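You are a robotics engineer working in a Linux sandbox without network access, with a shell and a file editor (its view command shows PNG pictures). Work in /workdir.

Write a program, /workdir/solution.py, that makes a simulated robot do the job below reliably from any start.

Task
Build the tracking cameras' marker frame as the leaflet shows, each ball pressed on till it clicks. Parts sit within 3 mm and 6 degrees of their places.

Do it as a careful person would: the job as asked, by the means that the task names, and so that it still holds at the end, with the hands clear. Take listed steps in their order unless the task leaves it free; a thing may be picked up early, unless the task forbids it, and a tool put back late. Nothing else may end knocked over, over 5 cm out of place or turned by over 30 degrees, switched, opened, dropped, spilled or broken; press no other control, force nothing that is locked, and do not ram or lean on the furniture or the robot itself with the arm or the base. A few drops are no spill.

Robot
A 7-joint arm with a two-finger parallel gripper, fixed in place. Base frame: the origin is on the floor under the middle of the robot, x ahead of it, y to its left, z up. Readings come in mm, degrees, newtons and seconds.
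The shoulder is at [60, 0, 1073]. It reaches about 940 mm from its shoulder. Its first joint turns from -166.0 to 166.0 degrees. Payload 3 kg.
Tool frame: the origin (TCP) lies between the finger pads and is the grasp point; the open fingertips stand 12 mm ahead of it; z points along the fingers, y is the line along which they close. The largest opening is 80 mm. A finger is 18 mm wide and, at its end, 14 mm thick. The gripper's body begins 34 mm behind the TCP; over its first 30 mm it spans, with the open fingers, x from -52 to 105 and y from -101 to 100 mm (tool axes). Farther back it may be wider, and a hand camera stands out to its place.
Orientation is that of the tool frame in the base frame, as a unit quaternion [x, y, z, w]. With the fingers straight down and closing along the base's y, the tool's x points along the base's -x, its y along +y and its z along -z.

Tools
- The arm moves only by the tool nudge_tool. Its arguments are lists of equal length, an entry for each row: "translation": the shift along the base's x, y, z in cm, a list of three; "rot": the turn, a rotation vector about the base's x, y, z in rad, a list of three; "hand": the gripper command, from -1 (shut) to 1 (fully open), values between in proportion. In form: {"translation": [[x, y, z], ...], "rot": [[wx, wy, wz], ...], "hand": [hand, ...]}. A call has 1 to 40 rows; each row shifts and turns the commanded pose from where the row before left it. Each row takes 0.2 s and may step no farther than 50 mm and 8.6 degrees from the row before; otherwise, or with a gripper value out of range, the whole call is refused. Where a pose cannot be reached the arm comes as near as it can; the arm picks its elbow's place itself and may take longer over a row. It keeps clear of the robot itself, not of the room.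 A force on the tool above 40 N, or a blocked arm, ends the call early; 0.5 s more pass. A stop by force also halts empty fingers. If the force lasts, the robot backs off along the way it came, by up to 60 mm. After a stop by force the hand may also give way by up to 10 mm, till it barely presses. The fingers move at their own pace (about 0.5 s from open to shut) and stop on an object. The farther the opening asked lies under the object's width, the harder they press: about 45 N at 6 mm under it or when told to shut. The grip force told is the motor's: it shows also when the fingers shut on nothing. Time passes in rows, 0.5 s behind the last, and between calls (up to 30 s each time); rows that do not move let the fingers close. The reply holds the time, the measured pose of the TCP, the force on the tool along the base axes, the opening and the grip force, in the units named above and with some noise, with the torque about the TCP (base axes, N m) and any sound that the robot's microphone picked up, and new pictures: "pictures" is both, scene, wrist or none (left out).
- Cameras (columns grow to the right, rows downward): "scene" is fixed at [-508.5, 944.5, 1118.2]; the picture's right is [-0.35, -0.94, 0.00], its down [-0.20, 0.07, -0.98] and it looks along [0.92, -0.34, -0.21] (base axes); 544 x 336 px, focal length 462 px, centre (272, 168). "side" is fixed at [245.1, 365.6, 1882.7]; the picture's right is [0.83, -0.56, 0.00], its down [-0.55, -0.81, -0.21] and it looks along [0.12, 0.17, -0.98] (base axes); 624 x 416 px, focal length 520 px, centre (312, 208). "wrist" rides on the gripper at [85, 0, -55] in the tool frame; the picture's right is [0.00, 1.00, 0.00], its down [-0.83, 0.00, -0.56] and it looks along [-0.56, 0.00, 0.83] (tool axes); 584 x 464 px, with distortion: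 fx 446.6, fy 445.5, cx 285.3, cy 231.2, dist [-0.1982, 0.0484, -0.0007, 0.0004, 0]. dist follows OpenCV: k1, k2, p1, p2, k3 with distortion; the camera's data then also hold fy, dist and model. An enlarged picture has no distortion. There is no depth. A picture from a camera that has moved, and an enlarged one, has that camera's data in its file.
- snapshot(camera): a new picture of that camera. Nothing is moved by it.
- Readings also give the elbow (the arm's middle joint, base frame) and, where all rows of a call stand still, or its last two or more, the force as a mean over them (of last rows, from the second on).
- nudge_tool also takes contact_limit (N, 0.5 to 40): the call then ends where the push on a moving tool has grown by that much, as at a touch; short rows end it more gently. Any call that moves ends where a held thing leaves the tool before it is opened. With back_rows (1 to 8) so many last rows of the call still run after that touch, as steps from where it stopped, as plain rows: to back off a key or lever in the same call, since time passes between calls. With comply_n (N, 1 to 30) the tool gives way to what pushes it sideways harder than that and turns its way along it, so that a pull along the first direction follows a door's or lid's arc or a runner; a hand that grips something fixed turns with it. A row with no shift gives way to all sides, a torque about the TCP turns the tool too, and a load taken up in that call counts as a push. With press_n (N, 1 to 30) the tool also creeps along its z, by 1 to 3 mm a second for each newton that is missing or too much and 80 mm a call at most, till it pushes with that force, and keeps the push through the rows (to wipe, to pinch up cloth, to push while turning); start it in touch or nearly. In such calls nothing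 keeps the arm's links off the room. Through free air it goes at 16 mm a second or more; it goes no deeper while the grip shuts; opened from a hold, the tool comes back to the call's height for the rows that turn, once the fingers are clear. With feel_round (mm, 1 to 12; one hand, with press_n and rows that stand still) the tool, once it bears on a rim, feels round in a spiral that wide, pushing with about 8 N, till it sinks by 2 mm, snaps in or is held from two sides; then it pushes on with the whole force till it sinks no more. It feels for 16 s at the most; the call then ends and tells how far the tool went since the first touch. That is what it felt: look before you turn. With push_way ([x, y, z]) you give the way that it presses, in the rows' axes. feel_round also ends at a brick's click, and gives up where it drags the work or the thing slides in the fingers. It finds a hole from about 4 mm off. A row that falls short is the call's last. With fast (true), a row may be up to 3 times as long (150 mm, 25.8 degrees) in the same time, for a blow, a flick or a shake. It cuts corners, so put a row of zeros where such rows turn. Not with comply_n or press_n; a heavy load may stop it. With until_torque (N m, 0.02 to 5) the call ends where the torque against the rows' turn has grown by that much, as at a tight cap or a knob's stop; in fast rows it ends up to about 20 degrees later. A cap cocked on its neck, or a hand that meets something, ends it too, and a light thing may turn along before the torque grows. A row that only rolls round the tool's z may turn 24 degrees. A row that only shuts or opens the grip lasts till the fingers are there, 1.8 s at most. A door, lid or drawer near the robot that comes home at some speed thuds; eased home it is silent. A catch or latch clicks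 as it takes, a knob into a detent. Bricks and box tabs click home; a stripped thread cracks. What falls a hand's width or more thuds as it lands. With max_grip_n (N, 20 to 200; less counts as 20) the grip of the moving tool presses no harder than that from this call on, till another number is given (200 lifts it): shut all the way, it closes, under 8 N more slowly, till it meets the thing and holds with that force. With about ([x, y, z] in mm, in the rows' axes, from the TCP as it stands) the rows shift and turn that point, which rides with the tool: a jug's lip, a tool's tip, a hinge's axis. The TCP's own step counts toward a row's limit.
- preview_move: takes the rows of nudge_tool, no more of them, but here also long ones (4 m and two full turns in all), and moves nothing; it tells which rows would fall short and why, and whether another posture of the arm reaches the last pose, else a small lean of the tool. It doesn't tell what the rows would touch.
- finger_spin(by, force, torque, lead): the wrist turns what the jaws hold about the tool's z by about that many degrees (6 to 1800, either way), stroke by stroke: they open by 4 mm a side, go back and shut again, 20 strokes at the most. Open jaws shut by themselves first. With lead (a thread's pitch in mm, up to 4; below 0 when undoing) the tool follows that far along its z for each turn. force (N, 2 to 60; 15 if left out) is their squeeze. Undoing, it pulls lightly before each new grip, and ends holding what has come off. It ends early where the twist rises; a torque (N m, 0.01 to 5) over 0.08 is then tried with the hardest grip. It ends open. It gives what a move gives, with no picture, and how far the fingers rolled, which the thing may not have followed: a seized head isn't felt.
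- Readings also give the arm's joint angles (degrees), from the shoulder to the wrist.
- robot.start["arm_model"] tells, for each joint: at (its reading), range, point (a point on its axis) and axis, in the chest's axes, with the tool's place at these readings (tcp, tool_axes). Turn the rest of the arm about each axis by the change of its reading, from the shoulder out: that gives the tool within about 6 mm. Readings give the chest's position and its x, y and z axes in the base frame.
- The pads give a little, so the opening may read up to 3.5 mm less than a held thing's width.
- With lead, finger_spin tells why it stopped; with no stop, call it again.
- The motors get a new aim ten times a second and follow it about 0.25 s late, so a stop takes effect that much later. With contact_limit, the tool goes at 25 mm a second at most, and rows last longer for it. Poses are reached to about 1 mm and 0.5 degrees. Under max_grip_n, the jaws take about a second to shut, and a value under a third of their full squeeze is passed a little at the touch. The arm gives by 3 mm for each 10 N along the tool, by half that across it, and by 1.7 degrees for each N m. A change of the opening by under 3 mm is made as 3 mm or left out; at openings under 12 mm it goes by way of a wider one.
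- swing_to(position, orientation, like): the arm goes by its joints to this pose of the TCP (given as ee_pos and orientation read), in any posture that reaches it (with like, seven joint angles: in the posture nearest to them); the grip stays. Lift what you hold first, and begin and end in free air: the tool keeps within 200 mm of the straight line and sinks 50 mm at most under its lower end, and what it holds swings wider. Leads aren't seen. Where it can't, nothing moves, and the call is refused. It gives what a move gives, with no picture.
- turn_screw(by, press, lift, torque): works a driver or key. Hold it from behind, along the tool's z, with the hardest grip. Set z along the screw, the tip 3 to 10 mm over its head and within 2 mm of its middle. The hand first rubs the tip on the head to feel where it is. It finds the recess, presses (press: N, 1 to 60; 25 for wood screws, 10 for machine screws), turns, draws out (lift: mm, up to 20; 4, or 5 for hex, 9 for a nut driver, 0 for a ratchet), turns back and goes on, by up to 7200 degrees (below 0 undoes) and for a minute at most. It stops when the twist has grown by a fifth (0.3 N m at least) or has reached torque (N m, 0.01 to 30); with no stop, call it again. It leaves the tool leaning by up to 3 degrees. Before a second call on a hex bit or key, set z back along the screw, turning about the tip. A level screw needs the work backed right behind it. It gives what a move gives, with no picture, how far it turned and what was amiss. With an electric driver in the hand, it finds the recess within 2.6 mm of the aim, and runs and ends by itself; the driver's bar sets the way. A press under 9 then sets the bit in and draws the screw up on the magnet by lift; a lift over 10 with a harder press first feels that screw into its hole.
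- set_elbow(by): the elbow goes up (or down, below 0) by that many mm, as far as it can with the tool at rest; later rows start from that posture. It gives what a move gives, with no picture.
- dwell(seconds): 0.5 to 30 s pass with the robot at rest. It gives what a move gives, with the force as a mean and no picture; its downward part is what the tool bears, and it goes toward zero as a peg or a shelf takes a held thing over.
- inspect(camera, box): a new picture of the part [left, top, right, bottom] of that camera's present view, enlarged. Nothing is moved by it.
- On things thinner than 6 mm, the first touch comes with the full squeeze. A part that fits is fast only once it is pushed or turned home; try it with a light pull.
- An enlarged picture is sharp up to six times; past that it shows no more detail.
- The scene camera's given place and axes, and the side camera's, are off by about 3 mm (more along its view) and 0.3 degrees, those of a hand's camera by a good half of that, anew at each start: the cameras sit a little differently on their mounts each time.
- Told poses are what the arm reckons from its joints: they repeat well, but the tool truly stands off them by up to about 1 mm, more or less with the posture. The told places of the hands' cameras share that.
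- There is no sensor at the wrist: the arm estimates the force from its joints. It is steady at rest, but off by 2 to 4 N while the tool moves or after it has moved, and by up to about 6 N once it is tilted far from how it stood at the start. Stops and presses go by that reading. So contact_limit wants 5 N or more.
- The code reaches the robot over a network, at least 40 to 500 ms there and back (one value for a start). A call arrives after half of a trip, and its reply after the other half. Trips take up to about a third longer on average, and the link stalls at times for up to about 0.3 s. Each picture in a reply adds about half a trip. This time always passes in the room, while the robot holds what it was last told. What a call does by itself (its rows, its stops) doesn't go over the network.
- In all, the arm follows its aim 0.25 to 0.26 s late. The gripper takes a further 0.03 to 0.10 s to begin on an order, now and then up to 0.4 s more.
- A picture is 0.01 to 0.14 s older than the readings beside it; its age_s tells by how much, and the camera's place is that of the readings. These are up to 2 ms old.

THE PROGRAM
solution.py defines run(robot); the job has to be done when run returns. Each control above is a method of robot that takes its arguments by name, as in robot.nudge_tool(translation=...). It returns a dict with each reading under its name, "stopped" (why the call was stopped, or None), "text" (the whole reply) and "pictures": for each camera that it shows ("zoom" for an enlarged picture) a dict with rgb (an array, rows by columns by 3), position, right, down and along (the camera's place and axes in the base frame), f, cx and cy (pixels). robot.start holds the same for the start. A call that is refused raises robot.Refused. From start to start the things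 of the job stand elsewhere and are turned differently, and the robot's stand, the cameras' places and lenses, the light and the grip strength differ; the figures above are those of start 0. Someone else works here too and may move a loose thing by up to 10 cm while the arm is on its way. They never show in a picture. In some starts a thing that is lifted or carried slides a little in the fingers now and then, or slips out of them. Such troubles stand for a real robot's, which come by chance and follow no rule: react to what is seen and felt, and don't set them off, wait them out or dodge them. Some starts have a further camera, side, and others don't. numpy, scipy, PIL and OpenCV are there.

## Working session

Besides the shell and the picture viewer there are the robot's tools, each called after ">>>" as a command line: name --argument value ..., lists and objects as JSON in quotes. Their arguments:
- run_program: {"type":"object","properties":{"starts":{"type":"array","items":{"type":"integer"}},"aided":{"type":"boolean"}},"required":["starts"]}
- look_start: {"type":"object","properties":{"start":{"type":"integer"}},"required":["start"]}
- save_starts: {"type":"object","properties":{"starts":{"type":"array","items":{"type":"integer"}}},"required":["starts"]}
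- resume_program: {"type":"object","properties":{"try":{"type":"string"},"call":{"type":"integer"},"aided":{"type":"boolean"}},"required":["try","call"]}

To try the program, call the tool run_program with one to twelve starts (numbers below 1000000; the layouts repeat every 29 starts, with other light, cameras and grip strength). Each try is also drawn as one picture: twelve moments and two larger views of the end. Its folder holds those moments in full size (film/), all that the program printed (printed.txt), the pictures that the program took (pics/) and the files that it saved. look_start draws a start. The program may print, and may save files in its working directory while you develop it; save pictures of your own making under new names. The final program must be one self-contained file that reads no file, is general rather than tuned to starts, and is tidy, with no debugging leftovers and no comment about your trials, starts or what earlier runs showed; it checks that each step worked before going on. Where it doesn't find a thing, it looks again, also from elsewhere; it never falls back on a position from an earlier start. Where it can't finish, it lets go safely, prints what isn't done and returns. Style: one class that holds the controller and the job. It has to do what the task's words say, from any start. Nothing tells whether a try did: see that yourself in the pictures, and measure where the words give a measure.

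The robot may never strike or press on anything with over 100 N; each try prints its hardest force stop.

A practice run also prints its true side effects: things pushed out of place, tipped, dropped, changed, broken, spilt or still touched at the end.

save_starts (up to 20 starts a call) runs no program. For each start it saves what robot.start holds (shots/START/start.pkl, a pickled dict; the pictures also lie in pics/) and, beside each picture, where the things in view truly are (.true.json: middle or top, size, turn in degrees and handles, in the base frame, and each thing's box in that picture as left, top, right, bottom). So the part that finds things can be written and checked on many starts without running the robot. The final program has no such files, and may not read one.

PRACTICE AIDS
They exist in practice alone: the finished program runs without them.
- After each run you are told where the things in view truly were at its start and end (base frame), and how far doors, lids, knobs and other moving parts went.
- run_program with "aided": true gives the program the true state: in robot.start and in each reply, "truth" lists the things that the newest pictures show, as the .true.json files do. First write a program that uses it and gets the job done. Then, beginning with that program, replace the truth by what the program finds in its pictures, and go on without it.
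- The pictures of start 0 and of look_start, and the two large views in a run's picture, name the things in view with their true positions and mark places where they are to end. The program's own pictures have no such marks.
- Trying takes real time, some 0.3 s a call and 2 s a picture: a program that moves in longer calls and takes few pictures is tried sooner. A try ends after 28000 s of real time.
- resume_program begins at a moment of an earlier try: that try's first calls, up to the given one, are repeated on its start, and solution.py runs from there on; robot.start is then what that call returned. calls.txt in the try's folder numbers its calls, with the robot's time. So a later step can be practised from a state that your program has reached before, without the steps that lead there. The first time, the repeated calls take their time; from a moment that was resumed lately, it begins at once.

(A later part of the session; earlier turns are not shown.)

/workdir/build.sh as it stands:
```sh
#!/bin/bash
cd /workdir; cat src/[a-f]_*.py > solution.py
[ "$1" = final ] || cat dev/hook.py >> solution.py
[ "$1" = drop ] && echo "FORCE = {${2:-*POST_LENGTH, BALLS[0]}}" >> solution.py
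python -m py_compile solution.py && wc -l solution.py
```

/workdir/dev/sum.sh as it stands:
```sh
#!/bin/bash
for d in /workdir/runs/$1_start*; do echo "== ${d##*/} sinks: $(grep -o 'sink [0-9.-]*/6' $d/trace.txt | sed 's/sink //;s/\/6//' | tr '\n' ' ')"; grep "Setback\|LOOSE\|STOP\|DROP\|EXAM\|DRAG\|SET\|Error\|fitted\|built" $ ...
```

```bash
cd /workdir; grep "EXAM\|SET\|sink\|LOOSE\|STOP\|PARK" runs/025_start44/trace.txt | cut -c1-170; ./build.sh
```

```text
[882 p11] EXAM third ball [317.66 491.15 790.28] yaw 170 tilt 150 cpu 5 TRUE ((318.0, 491.0, 789.0), 80.0, 147)
[882 p11] PARK ('third ball',) () cost inf cpu 0.5 grip [-2.27  0.   14.56] tilt 36 [325.29 489.82] 170 -> [325.29 489.82] 170
[882 p11] PARK ('third ball',) (np.float64(105.0),) cost 1.6 cpu 1.2 grip [-6.6   0.   17.06] tilt 20 [325.29 489.82] 170 -> [380.02 567.27] 170
[882 p11] PARK ('third ball',) (np.float64(150.0),) cost 0.5 cpu 2.0 grip [-2.27  0.   14.56] tilt 20 [325.29 489.82] 170 -> [372.91 548.5 ] 170
[916 p14]    sink 5.9/12.0 lag 1.0 F [-1.7, -1.3, 2.1] drift [0.2 0.3]
[921 p14] SET [380.02 567.27 792.51] True
[935 p17] EXAM third ball [371.94 554.2  786.69] yaw -178 tilt 79 cpu 4 TRUE ((373.0, 554.0, 785.0), 57.0, 79)
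[935 p17] PARK ('third ball',) () cost 1.2 cpu 1.7 grip [-4.45  0.   19.36] tilt 65 [387.12 554.69] -178 -> [524.4  367.44] 152
[935 p17] PARK ('third ball',) (79.0,) cost 0.2 cpu 2.8 grip [-4.45  0.   19.36] tilt 89 [387.12 554.69] -178 -> [422.3  595.17] -178
[967 p20]    grip third ball d [-1.27 -0.89 -1.69] [-0.62  1.99  0.  ] tcp [-5.09  0.53 20.52] LOOSE
[975 p20]    sink 5.5/12.0 lag 2.1 F [-3.4, -1.0, 5.5] drift [ 0.4 -0.4]
[980 p20] SET [524.4  367.44 797.28] False
[1010 p23]    grip third ball d [-0.01 -2.47  1.15] [-4.8  -0.92 -0.  ] tcp [-0.66  0.06 18.66] LOOSE
[1031 p25]    sink 1.9/6.0 lag 0.9 F [0.3, -0.2, 2.0] drift [ 0.  -0.3] from [-0.31  0.43 -0.55] [0.43 0.16 0.12]
[1046 p26]    sink 2.9/6.0 lag 1.2 F [-0.9, -0.3, 3.5] drift [ 0.2 -0.5] from [-0.07  0.08  0.07] [ 0.76 -0.4   0.18]
[1054 p27]    sink 1.3/6.0 lag 1.0 F [-0.5, 1.0, 4.3] drift [-0.4 -0.1] from [ 0.04  0.05 -0.7 ] [ 0.94 -0.4   0.19]
[1062 p28]    sink 2.9/6.0 lag 1.4 F [0.2, 0.7, 3.7] drift [ 0.3 -0.1] from [-0.15 -0.07  0.66] [ 0.9  -0.4   0.19]
[1082 p29]    sink 2.3/6.0 lag 0.8 F [-1.9, -0.1, 3.4] drift [0.2 0.1] from [-0.07  0.3  -0.14] [ 0.86 -0.4   0.19]
[1102 p30]    sink 2.4/6.0 lag 0.8 F [-1.7, 0.1, 2.6] drift [-0.1  0. ] from [ 0.43  0.04 -0.49] [ 0.85 -0.4   0.19]
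[1122 p31]    sink 2.8/6.0 lag 1.3 F [-0.8, 0.5, 2.7] drift [0.2 1. ] from [-0.34 -0.55  0.81] [ 0.51 -0.41  0.18]
[1141 p32]    sink 1.8/6.0 lag 0.3 F [-1.5, 1.3, 2.1] drift [-0.4  0.3] from [-0.49 -0.54  0.18] [ 0.77 -0.88  0.18]
[1162 p33]    sink 3.4/6.0 lag 1.9 F [-1.8, -1.0, 4.4] drift [-0.4  0.6] from [-0.73 -0.44  0.85] [ 0.56 -0.88  0.18]
[1185 p34]    sink 6.1/6.0 lag -0.0 F [-0.5, 0.1, -0.1] drift [ 0.2 -0.7] from [ 0.15 -0.49 -0.2 ] [ 0.5  -0.81  0.17]
1773 solution.py
```

>>> run_program --starts '[46,47,51,53,54,36]'

```text
start 46: the program ran to its end; ended at 830 s after 636 calls; force stops 0; side effects: none; picture: runs/026_start46/film.png
truly, at the start (base frame, mm): corner block middle [485.0, 531.0, 784.0], turned -81.0 degrees; red arm middle [190.0, 707.0, 784.0], turned -169.0 degrees; green arm middle [410.0, 646.0, 784.0], turned 141.0 degrees; green post middle [630.0, 305.0, 823.0], turned -59.0 degrees; blue post middle [658.0, 258.0, 838.0], turned -59.0 degrees; red post middle [609.0, 566.0, 805.0], turned -47.0 degrees; marker ball middle [635.0, 180.0, 811.0], turned -59.0 degrees; marker ball middle [607.0, 228.0, 811.0], turned -59.0 degrees; marker ball middle [579.0, 275.0, 811.0], turned -59.0 degrees; marker holder middle [633.0, 243.0, 788.0], turned -59.0 degrees
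truly, at the end (base frame, mm): corner block middle [348.0, 511.0, 784.0], turned -38.0 degrees; red arm middle [431.0, 442.0, 784.0], turned -40.0 degrees; green arm middle [402.0, 578.0, 784.0], turned 51.0 degrees; green post middle [433.0, 616.0, 821.0], turned -54.0 degrees; blue post middle [348.0, 511.0, 836.0], turned -54.0 degrees; red post middle [484.0, 398.0, 809.0], turned 34.0 degrees; marker ball middle [433.0, 616.0, 874.0], turned -69.0 degrees; marker ball middle [348.0, 511.0, 904.0], turned -54.0 degrees; marker ball middle [484.0, 398.0, 849.0], turned -55.0 degrees; marker holder middle [633.0, 243.0, 788.0], turned -59.0 degrees; charging plug middle [594.0, 648.0, 778.0], turned 141.0 degrees
Setback: the red arm is not where it was.
The frame is built.
cpu 100

start 47: the program ran to its end; ended at 848 s after 503 calls; force stops 0; side effects: none; picture: runs/026_start47/film.png
truly, at the start (base frame, mm): corner block middle [419.0, 571.0, 784.0], turned 119.0 degrees; red arm middle [309.0, 726.0, 784.0], turned -67.0 degrees; green arm middle [261.0, 626.0, 784.0], turned -42.0 degrees; green post middle [545.0, 491.0, 823.0], turned -50.0 degrees; blue post middle [580.0, 448.0, 838.0], turned -50.0 degrees; red post middle [429.0, 313.0, 805.0], turned -120.0 degrees; marker ball middle [570.0, 368.0, 811.0], turned -50.0 degrees; marker ball middle [534.0, 410.0, 811.0], turned -50.0 degrees; marker ball middle [499.0, 452.0, 811.0], turned -50.0 degrees; marker holder middle [557.0, 429.0, 788.0], turned -50.0 degrees
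truly, at the end (base frame, mm): corner block middle [420.0, 572.0, 784.0], turned 132.0 degrees; red arm middle [348.0, 652.0, 784.0], turned 132.0 degrees; green arm middle [355.0, 514.0, 784.0], turned -138.0 degrees; green post middle [319.0, 481.0, 821.0], turned -48.0 degrees; blue post middle [419.0, 572.0, 836.0], turned -47.0 degrees; red post middle [302.0, 702.0, 809.0], turned -94.0 degrees; marker ball middle [319.0, 481.0, 874.0], turned -63.0 degrees; marker ball middle [419.0, 572.0, 904.0], turned 84.0 degrees; marker ball middle [302.0, 702.0, 849.0], turned -48.0 degrees; leaflet middle [386.0, 910.0, 907.0], turned -50.0 degrees; charging plug middle [524.0, 647.0, 778.0], turned 141.0 degrees; marker holder middle [557.0, 428.0, 788.0], turned -50.0 degrees
Setback: the first ball has left the fingers.
Setback: the first ball cannot be made out.
The frame is built.
cpu 100

start 51: the program ran to its end; ended at 1059 s after 776 calls; force stops 0; side effects: none; picture: runs/026_start51/film.png
truly, at the start (base frame, mm): corner block middle [383.0, 493.0, 784.0], turned -177.0 degrees; red arm middle [211.0, 663.0, 784.0], turned -42.0 degrees; green arm middle [290.0, 762.0, 784.0], turned 134.0 degrees; green post middle [560.0, 405.0, 823.0], turned -67.0 degrees; blue post middle [581.0, 354.0, 838.0], turned -67.0 degrees; red post middle [638.0, 198.0, 805.0], turned 148.0 degrees; marker ball middle [548.0, 280.0, 811.0], turned -67.0 degrees; marker ball middle [526.0, 331.0, 811.0], turned -67.0 degrees; marker ball middle [505.0, 381.0, 811.0], turned -67.0 degrees
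truly, at the end (base frame, mm): corner block middle [403.0, 571.0, 784.0], turned 167.0 degrees; red arm middle [298.0, 595.0, 784.0], turned 167.0 degrees; green arm middle [384.0, 485.0, 784.0], turned -102.0 degrees; green post middle [373.0, 437.0, 821.0], turned -71.0 degrees; blue post middle [403.0, 571.0, 836.0], turned -72.0 degrees; red post middle [231.0, 609.0, 809.0], turned 151.0 degrees; marker ball middle [373.0, 437.0, 874.0], turned -72.0 degrees; marker ball middle [403.0, 571.0, 904.0], turned -88.0 degrees; marker ball middle [231.0, 609.0, 849.0], turned -72.0 degrees; leaflet middle [378.0, 936.0, 907.0], turned -54.0 degrees; charging plug middle [559.0, 683.0, 778.0], turned 141.0 degrees
Setback: there is no free way for the hand.
Setback: there is no free way for the hand.
Setback: there is no free way for the hand.
Setback: there is no free way for the hand.
Setback: there is no free way for the hand.
Setback: there is no free way for the hand.
Setback: there is no free way for the hand.
Setback: there is no free way for the hand.
Setback: there is no free way for the hand.
The frame is built.
cpu 211

start 53: the program ran to its end; ended at 529 s after 437 calls; force stops 0; side effects: none; picture: runs/026_start53/film.png
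truly, at the start (base frame, mm): corner block middle [346.0, 497.0, 784.0], turned -130.0 degrees; red arm middle [404.0, 571.0, 784.0], turned -38.0 degrees; green arm middle [296.0, 723.0, 784.0], turned 121.0 degrees; green post middle [619.0, 341.0, 823.0], turned -40.0 degrees; blue post middle [661.0, 306.0, 838.0], turned -40.0 degrees; red post middle [586.0, 437.0, 805.0], turned 32.0 degrees; marker ball middle [665.0, 224.0, 811.0], turned -40.0 degrees; marker ball middle [623.0, 260.0, 811.0], turned -40.0 degrees; marker ball middle [581.0, 296.0, 811.0], turned -40.0 degrees
truly, at the end (base frame, mm): corner block middle [326.0, 500.0, 784.0], turned -46.0 degrees; red arm middle [401.0, 423.0, 784.0], turned -45.0 degrees; green arm middle [387.0, 560.0, 784.0], turned 45.0 degrees; green post middle [423.0, 595.0, 821.0], turned -45.0 degrees; blue post middle [325.0, 500.0, 836.0], turned -46.0 degrees; red post middle [450.0, 374.0, 809.0], turned 32.0 degrees; marker ball middle [450.0, 374.0, 849.0], turned -45.0 degrees; marker ball middle [423.0, 595.0, 874.0], turned -46.0 degrees; marker ball middle [325.0, 500.0, 904.0], turned -46.0 degrees; marker holder middle [642.0, 283.0, 788.0], turned -40.0 degrees; charging plug middle [559.0, 683.0, 778.0], turned 141.0 degrees
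The frame is built.
cpu 58

start 54: the program ran to its end; ended at 999 s after 564 calls; force stops 0; side effects: none; picture: runs/026_start54/film.png
truly, at the start (base frame, mm): corner block middle [586.0, 493.0, 784.0], turned -178.0 degrees; red arm middle [351.0, 645.0, 784.0], turned 112.0 degrees; green arm middle [436.0, 536.0, 784.0], turned -121.0 degrees; green post middle [685.0, 352.0, 823.0], turned -49.0 degrees; blue post middle [722.0, 310.0, 838.0], turned -49.0 degrees; red post middle [800.0, 318.0, 805.0], turned -56.0 degrees; marker ball middle [712.0, 230.0, 811.0], turned -49.0 degrees; marker ball middle [676.0, 271.0, 811.0], turned -49.0 degrees; marker ball middle [640.0, 313.0, 811.0], turned -49.0 degrees
truly, at the end (base frame, mm): corner block middle [606.0, 516.0, 784.0], turned 139.0 degrees; red arm middle [526.0, 586.0, 784.0], turned 139.0 degrees; green arm middle [549.0, 450.0, 784.0], turned -131.0 degrees; green post middle [517.0, 413.0, 821.0], turned -56.0 degrees; blue post middle [606.0, 516.0, 836.0], turned 89.0 degrees; red post middle [474.0, 632.0, 809.0], turned -52.0 degrees; marker ball middle [474.0, 632.0, 849.0], turned -26.0 degrees; marker ball middle [517.0, 413.0, 874.0], turned -40.0 degrees; marker ball middle [606.0, 516.0, 904.0], turned -41.0 degrees; leaflet middle [512.0, 890.0, 907.0], turned -35.0 degrees; charging plug middle [701.0, 683.0, 778.0], turned 141.0 degrees
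Setback: the green arm has left the fingers.
Setback: the blue post has left the fingers.
Setback: the blue post has left the fingers.
The frame is built.
cpu 127

start 36: the program ran to its end; ended at 632 s after 496 calls; force stops 0; side effects: none; picture: runs/026_start36/film.png
truly, at the start (base frame, mm): corner block middle [498.0, 511.0, 784.0], turned 99.0 degrees; red arm middle [188.0, 778.0, 784.0], turned -58.0 degrees; green arm middle [305.0, 820.0, 784.0], turned -160.0 degrees; green post middle [635.0, 424.0, 823.0], turned -54.0 degrees; blue post middle [667.0, 379.0, 838.0], turned -54.0 degrees; red post middle [561.0, 578.0, 805.0], turned 115.0 degrees; marker ball middle [650.0, 299.0, 811.0], turned -54.0 degrees; marker ball middle [618.0, 344.0, 811.0], turned -54.0 degrees; marker ball middle [586.0, 389.0, 811.0], turned -54.0 degrees; marker holder middle [643.0, 361.0, 788.0], turned -54.0 degrees
truly, at the end (base frame, mm): corner block middle [465.0, 620.0, 784.0], turned 175.0 degrees; red arm middle [359.0, 630.0, 784.0], turned 174.0 degrees; green arm middle [457.0, 533.0, 784.0], turned -95.0 degrees; green post middle [452.0, 484.0, 821.0], turned -50.0 degrees; blue post middle [466.0, 620.0, 836.0], turned -50.0 degrees; red post middle [291.0, 637.0, 809.0], turned 110.0 degrees; marker ball middle [452.0, 484.0, 874.0], turned -36.0 degrees; marker ball middle [291.0, 637.0, 849.0], turned -50.0 degrees; marker ball middle [466.0, 620.0, 904.0], turned -36.0 degrees; leaflet middle [428.0, 1000.0, 907.0], turned -33.0 degrees; charging plug middle [594.0, 789.0, 778.0], turned 141.0 degrees
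Setback: the fingers did not get down to the block.
The frame is built.
cpu 95
```

```bash
cd /workdir; dev/sum.sh 026 200 9; grep -v "^\[.*\]    [lgrhw]" runs/026_start51/trace.txt | cut -c1-180 | head -24
```

```text
== 026_start36 sinks: 7.0 6.5 7.4 6.1 6.1 6.7 6.0 7.2 
[95 p23]    STOP stopped in row 11: the force on the tool changed by as much as was asked; the commanded pose now lies on the row's line, as far along as the tool got None [-1.6, 1.8, 1.3] [ 1.01  1.1
Setback: the fingers did not get down to the block.
[176 p37]    grip red arm d [-0.11  0.31 -2.61] [ 0.04  0.26 -0.01] tcp [79.16 -0.06 18.75] LOOSE
[187 p37] SET [183.9  749.5  775.66] False
[187 p37] DRAG green arm
[203 p38]    STOP stopped in row 14: the force on the tool changed by as much as was asked; the commanded pose now lies on the row's line, as far along as the tool got None [0.3, -0.4, 5.7] [34.02  8.
[263 p49]    grip red arm d [-1.16  0.14  2.05] [0.02 3.52 0.  ] tcp [66.13  0.03 18.65] LOOSE
[320 p56]    grip green arm d [-0.06  0.24  1.34] [ 0.02  0.67 -0.31] tcp [65.75  0.03 16.23] LOOSE
The frame is built.
== 026_start46 sinks: 6.4 7.5 6.5 6.2 -0.1 2.4 2.2 2.2 2.6 2.4 2.3 2.3 4.2 1.6 4.0 1.7 7.0 5.9 6.4 6.1 
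[120 p25] DRAG green arm
Setback: the red arm is not where it was.
[269 p50] EXAM red arm [158.5  791.12 783.42] yaw -155 tilt 0 cpu 5 TRUE ((0, 0, 0),)
[301 p53]    grip red arm d [-1.41  0.41  1.61] [ 0.02  1.28 -0.05] tcp [66.84 -0.45 16.3 ] LOOSE
The frame is built.
== 026_start47 sinks: 7.6 7.7 6.8 6.3 6.6 6.4 6.7 7.2 
[164 p28]    grip red arm d [-0.09 -0.53 -6.27] [ 0.07 -2.46 -0.28] tcp [126.51   0.61  16.56] LOOSE
[180 p28] SET [138.33 722.65 775.34] False
[454 p55]    grip red post d [ -0.19  -1.16 -15.58] [0.1  0.27 0.  ] tcp [-0.3   0.54 58.27] LOOSE
[512 p60] DROP first ball at [414.25 492.17 853.7 ] from (array([534., 408., 817.]), 504.7) ['stopped in row 18: the held thing left the tool; the commanded pose is now the measured one'] ['follow_cor
Setback: the first ball has left the fingers.
Setback: the first ball cannot be made out.
[616 p82] EXAM first ball [304.69 425.96 787.17] yaw -136 tilt 79 cpu 3 TRUE ((0, 0, 0),)
[655 p85]    grip first ball d [ 1.54 -1.56  2.94] [-3.13 -1.97  0.  ] tcp [-5.35  0.46 17.38] LOOSE
[671 p85] SET [375.69 336.43 775.34] False
== 026_start51 sinks: 7.9 6.6 6.4 6.4 6.0 6.6 6.0 6.6 
[109 p25] DRAG green arm
[176 p34]    STOP None None [-0.3, 0.1, -0.6] [ -0.74  -0.09 -26.9 ] ['out of reach, approached as far as the arm can: row 1 (row 1: the arm is stretched; short by 27.0 mm and 0.0 degrees)']
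[179 p34]    STOP None None [0.2, 1.3, -0.2] [-0.07 -0.25 -5.5 ] ['out of reach, approached as far as the arm can: row 1 (row 1: the arm is stretched; short by 5.0 mm and 0.0 degrees)']
[181 p34]    STOP None None [-1.0, 0.0, 0.3] [-0.67 -0.17 -6.8 ] ['out of reach, approached as far as the arm can: row 1 (row 1: the arm is stretched; short by 7.0 mm and 0.0 degrees)']
[183 p34]    STOP None None [-0.3, -0.2, -1.3] [-0.27  0.43 -8.4 ] ['out of reach, approached as far as the arm can: row 1 (row 1: the arm is stretched; short by 8.0 mm and 0.0 degrees)']
[185 p34]    STOP None None [-1.4, 1.8, -1.6] [ -0.58  -0.93 -10.7 ] ['out of reach, approached as far as the arm can: row 1 (row 1: the arm is stretched; short by 11.0 mm and 0.0 degrees)']
[187 p34]    STOP None None [-0.1, 0.8, -1.4] [  0.44   0.51 -13.2 ] ['out of reach, approached as far as the arm can: row 1 (row 1: the arm is stretched; short by 13.0 mm and 0.0 degrees)']
Setback: there is no free way for the hand.
[224 p42]    STOP None None [0.3, 0.3, -1.7] [ 0.12 -0.42 -5.9 ] ['out of reach, approached as far as the arm can: row 1 (row 1: the arm is stretched; short by 7.0 mm and 0.0 degrees)']
== 026_start53 sinks: 7.9 7.6 7.5 6.6 6.6 6.6 5.8 1.7 5.9 
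The frame is built.
== 026_start54 sinks: 6.2 4.4 6.0 6.2 1.8 6.5 6.4 5.2 2.7 2.9 6.6 
[157 p28]    grip red arm d [0.17 0.95 2.84] [-0.05  4.23 -0.39] tcp [53.13 -0.51 16.75] LOOSE
[211 p33] DROP green arm at [527.43 545.89 800.04] from (array([440., 544., 789.]), 204.9) ['stopped in row 7: the held thing left the tool; the commanded pose is now the measured one'] ['follow_corne
Setback: the green arm has left the fingers.
[261 p44] EXAM green arm [466.4  521.64 784.34] yaw -122 tilt 0 cpu 5 TRUE ((0, 0, 0),)
[350 p52] DROP blue post at [605.73 516.52 849.26] from (array([721., 312., 878.]), 340.8) [] ['follow_corners', '<genexpr>', '_follow2', 'follow']
Setback: the blue post has left the fingers.
[401 p63] EXAM blue post [499.98 516.42 791.32] yaw -126 tilt 99 cpu 7 TRUE ((0, 0, 0),)
[441 p65] DROP blue post at [533.61 562.83 822.86] from (array([480., 488., 795.]), 439.0) ['stopped in row 5: the held thing left the tool; the commanded pose is now the measured one'] ['rise', 'move
Setback: the blue post has left the fingers.
[13 p8] SURVEY cpu 10.6 table 784.5 ll294,873,0 hh553,339,-0 bb382,486,-0 ra151,713,-0 ga335,710,-0 bp580,350,6 gp559,400,6 rp636,194,-0 fb526,327,22 sb546,276,22 tb504,377,22
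[50 p14] CALIB table 775.38 sup 0.94 mount [0.16 0.59 5.84] [-0.09  0.06  0.  ]
[66 p22] SURVEY cpu 3.2 table 775.4 ll296,881,0 hh556,341,-0 bb383,491,-0 ra151,719,-0 ga336,717,-0 bp583,353,6 gp561,404,6 rp640,197,-0 fb528,330,22 sb549,280,22 tb506,380,22
[66 p22] SITE () () cost 10.6 cpu 14.5 grip [25.46 25.46 15.  ] tilt 0 [383.49 490.53] -176 -> [383.49 570.53] 169
[66 p22] TAKE ('block',) () cost 10.6 cpu 0.0 grip [25.46 25.46 15.  ] tilt 0 [383.49 490.53] -176 -> [383.49 570.53] 169
[109 p25] PARK ('green arm',) () cost inf cpu 0.9 grip [32.  0. 16.] tilt -10 [336.   717.38] 134 -> [336.   677.38] 154
[109 p25] DRAG green arm
[109 p25] TAKE ('green arm',) () cost 0.1 cpu 0.0 grip [63.28 -3.75 33.07] tilt 20 [336.   717.38] 134 -> [324.35 679.11] 134
[131 p26]    sink 13.2/12.0 lag -0.2 F [-0.3, 1.5, 1.1] drift [-0.2  0.1]
[151 p34] SURVEY cpu 3.3 table 775.4 ll293,881,0 hh556,341,-0 bb384,569,-0 ra151,719,-0 ga293,657,-0 bp584,353,6 gp562,404,6 rp640,197,-0 fb528,330,22 sb550,279,22 tb506,381,22
[151 p34] SITE () () cost 5.7 cpu 13.4 grip [25.46 25.46 15.  ] tilt 0 [384.23 568.85] 168 -> [384.23 568.85] 168
[151 p34] TAKE ('red arm',) () cost 2.0 cpu 0.0 grip [66.  0. 16.] tilt 10 [150.79 718.52] -42 -> [360.46 573.91] 168
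[176 p34]    STOP None None [-0.3, 0.1, -0.6] [ -0.74  -0.09 -26.9 ] ['out of reach, approached as far as the arm can: row 1 (row 1: the arm is stretched; short by 27.0 mm and 0.0 
[179 p34]    STOP None None [0.2, 1.3, -0.2] [-0.07 -0.25 -5.5 ] ['out of reach, approached as far as the arm can: row 1 (row 1: the arm is stretched; short by 5.0 mm and 0.0 degre
[181 p34]    STOP None None [-1.0, 0.0, 0.3] [-0.67 -0.17 -6.8 ] ['out of reach, approached as far as the arm can: row 1 (row 1: the arm is stretched; short by 7.0 mm and 0.0 degre
[183 p34]    STOP None None [-0.3, -0.2, -1.3] [-0.27  0.43 -8.4 ] ['out of reach, approached as far as the arm can: row 1 (row 1: the arm is stretched; short by 8.0 mm and 0.0 deg
[185 p34]    STOP None None [-1.4, 1.8, -1.6] [ -0.58  -0.93 -10.7 ] ['out of reach, approached as far as the arm can: row 1 (row 1: the arm is stretched; short by 11.0 mm and 0.0 
[187 p34]    STOP None None [-0.1, 0.8, -1.4] [  0.44   0.51 -13.2 ] ['out of reach, approached as far as the arm can: row 1 (row 1: the arm is stretched; short by 13.0 mm and 0.0 
Setback: there is no free way for the hand.
[203 p42] SURVEY cpu 3.3 table 775.4 ll296,881,0 hh556,342,-0 bb384,569,-0 ra150,719,-0 ga293,658,-0 bp584,353,6 gp562,404,6 rp640,197,-0 fb528,330,22 sb549,280,22 tb506,381,22
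[203 p42] SITE () () cost 5.9 cpu 11.9 grip [25.46 25.46 15.  ] tilt 0 [384.03 568.97] 168 -> [384.03 568.97] 168
[203 p42] TAKE ('red arm',) () cost 2.1 cpu 0.0 grip [66.  0. 16.] tilt 10 [150.32 719.04] -42 -> [360.27 574.06] 168
[224 p42]    STOP None None [0.3, 0.3, -1.7] [ 0.12 -0.42 -5.9 ] ['out of reach, approached as far as the arm can: row 1 (row 1: the arm is stretched; short by 7.0 mm and 0.0 degre
[228 p42]    STOP None None [-1.4, -0.2, -0.8] [ -0.11  -0.21 -26.4 ] ['out of reach, approached as far as the arm can: row 1 (row 1: the arm is stretched; short by 25.0 mm and 0.0
```

```bash
cd /workdir; awk '/TAKE \(.red post/,/TAKE \(.first ball/' runs/026_start46/trace.txt | cut -c1-150 | head -64
```

```text
[463 p74] TAKE ('red post',) () cost 0.3 cpu 0.0 grip [ 0.  0. 42.] tilt 10 [611.56 565.06] 45 -> [486.16 400.28] 126
[470 p75]    loc red post 1 d [-1.41  1.08 -0.07] 0.00 sup 1.00 z -0.08
[474 p76]    loc red post 2 d [ 0.11 -0.2   0.44] 0.00 sup 0.89 z 0.36
[477 p76]    width 16.2 F [0.1, 0.9, -1.8] q [  44   58    3   70   -4   43 -177]
[490 p76]    rows True 40 z 29/74 dq [ 44.   9. -46.  -2.  27.   9. -17.]
[493 p77]    grip red post d [ 0.5  -0.71 -0.  ] [-0.02 -0.   -0.  ] tcp [-0.15  0.37 41.87] 
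[493 p77]    loc red arm 1 d [ 0.27  0.5  -0.24] -0.10 sup 0.88 z -0.16
[494 p78]    grip red post d [ 0.02 -0.01  0.  ] [-0.  0. -0.] tcp [-0.16  0.39 41.87] 
[494 p78]    loc red arm 2 d [ 1.53 -0.72 -2.88] 0.10 sup 0.90 z -3.05
[496 p79]    grip red post d [-0.  0.  0.] [ 0.  0. -0.] tcp [-0.16  0.39 41.87] 
[496 p79]    loc red arm 3 d [-0.16 -0.05  0.11] 0.07 sup 0.91 z -2.94
[510 p79]    sink -0.1/6.0 lag 10.6 F [-1.8, 0.1, 17.9] drift [0.3 0.2] from [-0.89  1.18 -1.69] [-0.68 -0.1  -0.05]
[513 p80]    grip red post d [-0.  0.  0.] [ 0.  0. -0.] tcp [-0.16  0.39 41.87] 
[513 p80]    loc red arm 4 d [0.5  0.37 1.59] -0.95 sup 1.00 z -1.35
[528 p80]    sink 2.4/6.0 lag 2.9 F [-1.0, 1.4, 3.2] drift [-0.1  0. ] from [ 0.36  0.44 -0.68] [-0.16 -0.09  0.95]
[530 p81]    grip red post d [-0.  0.  0.] [ 0.  0. -0.] tcp [-0.16  0.39 41.87] 
[530 p81]    loc red arm 5 d [ 0.25 -0.23 -0.74] -0.03 sup 0.93 z -2.10
[541 p81]    sink 2.2/6.0 lag 3.2 F [-0.9, -1.3, 2.1] drift [0.1 0. ] from [ 0.08 -0.15  0.07] [-0.26 -0.14  0.97]
[543 p82]    grip red post d [-0.  0.  0.] [ 0.  0. -0.] tcp [-0.16  0.39 41.87] 
[543 p82]    loc red arm 6 d [0.01 0.11 0.13] 0.02 sup 0.93 z -1.97
[559 p82]    sink 2.2/6.0 lag 3.5 F [-1.7, 1.6, 4.3] drift [0.  0.2] from [-0.03 -0.35 -0.16] [-0.16 -0.09  0.96]
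[561 p83]    grip red post d [-0.  0.  0.] [ 0.  0. -0.] tcp [-0.16  0.39 41.87] 
[561 p83]    loc red arm 7 d [ 0.48 -0.05  0.05] -0.03 sup 0.94 z -1.93
[572 p83]    sink 2.6/6.0 lag 3.8 F [-1.3, 0.4, 3.4] drift [ 0.2 -0.2] from [-0.11 -0.16  0.  ] [-0.16 -0.09  0.99]
[574 p84]    grip red post d [-0.  0.  0.] [ 0.  0. -0.] tcp [-0.16  0.39 41.87] 
[574 p84]    loc red arm 8 d [ 0.26 -0.1  -0.22] 0.01 sup 0.93 z -2.15
[590 p84]    sink 2.4/6.0 lag 4.7 F [-2.5, 0.9, 5.6] drift [0.4 0.1] from [ 0.36 -0.22  0.32] [-0.16 -0.09  0.98]
[592 p85]    grip red post d [-0.  0.  0.] [ 0.  0. -0.] tcp [-0.16  0.39 41.87] 
[592 p85]    loc red arm 9 d [ 0.14 -0.08 -0.24] 0.02 sup 0.93 z -2.39
[597 p85]    sink 2.3/6.0 lag 4.3 F [1.1, 0.2, 4.1] drift [0.1 0. ] from [0.14 0.15 0.15] [-0.16 -0.09  0.96]
[599 p86]    grip red post d [-0.  0.  0.] [ 0.  0. -0.] tcp [-0.16  0.39 41.87] 
[599 p86]    loc red arm 10 d [-0.54 -0.09  0.19] 0.04 sup 0.93 z -2.20
[615 p86]    sink 2.3/6.0 lag 3.6 F [0.1, -0.3, 5.3] drift [0.2 0.1] from [-0.42 -0.11  0.27] [-0.57 -0.55  0.88]
[616 p87]    grip red post d [-0.  0.  0.] [ 0.  0. -0.] tcp [-0.16  0.39 41.87] 
[616 p87]    loc red arm 11 d [-0.86  0.54  1.24] -0.04 sup 0.99 z -0.96
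[630 p87]    sink 4.2/6.0 lag 3.4 F [-3.6, 0.3, 4.7] drift [0.2 0.1] from [-0.05 -0.15  0.74] [-0.62 -0.45  0.92]
[632 p87]    sink 0.1/17.5 lag 7.3 F [-5.1, -0.7, 10.7] drift [0.2 0.3]
[632 p87]    home False over 14.4 [-5.1, -0.7, 10.7] None
[634 p88]    grip red post d [-0.  0.  0.] [ 0.  0. -0.] tcp [-0.16  0.39 41.87] 
[634 p88]    loc red arm 12 d [ 1.13 -0.76 -1.95] 0.00 sup 0.91 z -2.92
[638 p88]    sink 1.6/6.0 lag 4.0 F [-2.2, 1.7, 3.3] drift [-0.1 -0.1] from [0.   0.06 0.4 ] [-0.56 -0.56  0.87]
[640 p89]    grip red post d [-0.  0.  0.] [ 0.  0. -0.] tcp [-0.16  0.39 41.87] 
[640 p89]    loc red arm 13 d [-1.63  0.67  2.45] 0.04 sup 0.99 z -0.45
[646 p89]    sink 4.0/6.0 lag 3.6 F [-1.0, -1.3, 1.9] drift [0.  0.1] from [-0.12 -0.06 -0.26] [-0.47 -0.5   0.89]
[647 p90]    grip red post d [-0.  0.  0.] [ 0.  0. -0.] tcp [-0.16  0.39 41.87] 
[647 p90]    loc red arm 14 d [ 1.85 -0.42 -2.  ] -0.03 sup 0.93 z -2.47
[652 p90]    sink 1.7/6.0 lag 3.8 F [-2.7, -0.1, 5.1] drift [-0.2 -0.1] from [-0.07 -0.15 -0.04] [-0.56 -0.56  0.86]
[654 p91]    grip red post d [-0.  0.  0.] [ 0.  0. -0.] tcp [-0.16  0.39 41.87] 
[654 p91]    loc red arm 15 d [-1.55  0.36  1.41] 0.01 sup 0.98 z -1.05
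[661 p91]    sink 7.0/6.0 lag 2.1 F [-0.1, 2.8, -1.6] drift [0.2 0.1] from [ 0.08 -0.14  0.02] [-0.3  -0.82  0.87]
[668 p91]    sink 12.2/14.0 lag 5.9 F [-3.4, 0.7, 6.9] drift [0.5 0.3]
[668 p91]    home True over -1.2 [-3.4, 0.7, 6.9] None
[673 p92]    loc red post 1 d [-2.2   0.81  0.07] 0.00 sup 1.00 z 1.30
[673 p92] TAKE ('first ball',) () cost 0.6 cpu 0.0 grip [ 0.  0. 19.] tilt 10 [607.1 224.6] 136 -> [349.21 509.99] 141
```

```bash
cd /workdir; ls; wc -l src/*.py; cat build.sh; ls runs | tail -12
```

```text
__pycache__
build.sh
dev
mont.py
ov.py
pics
plan.py
runs
shots
solution.py
src
start0
tmp
  168 src/a_head.py
  222 src/b_vision.py
  255 src/c_survey.py
  110 src/d_kin.py
  135 src/e_parts.py
  787 src/f_job.py
 1677 total
#!/bin/bash
cd /workdir; cat src/[a-f]_*.py > solution.py
[ "$1" = final ] || cat dev/hook.py >> solution.py
[ "$1" = drop ] && echo "FORCE = {${2:-*POST_LENGTH, BALLS[0]}}" >> solution.py
python -m py_compile solution.py && wc -l solution.py
023_start6
024_start35
024_start37
024_start40
024_start44
025_start44
026_start36
026_start46
026_start47
026_start51
026_start53
026_start54
```

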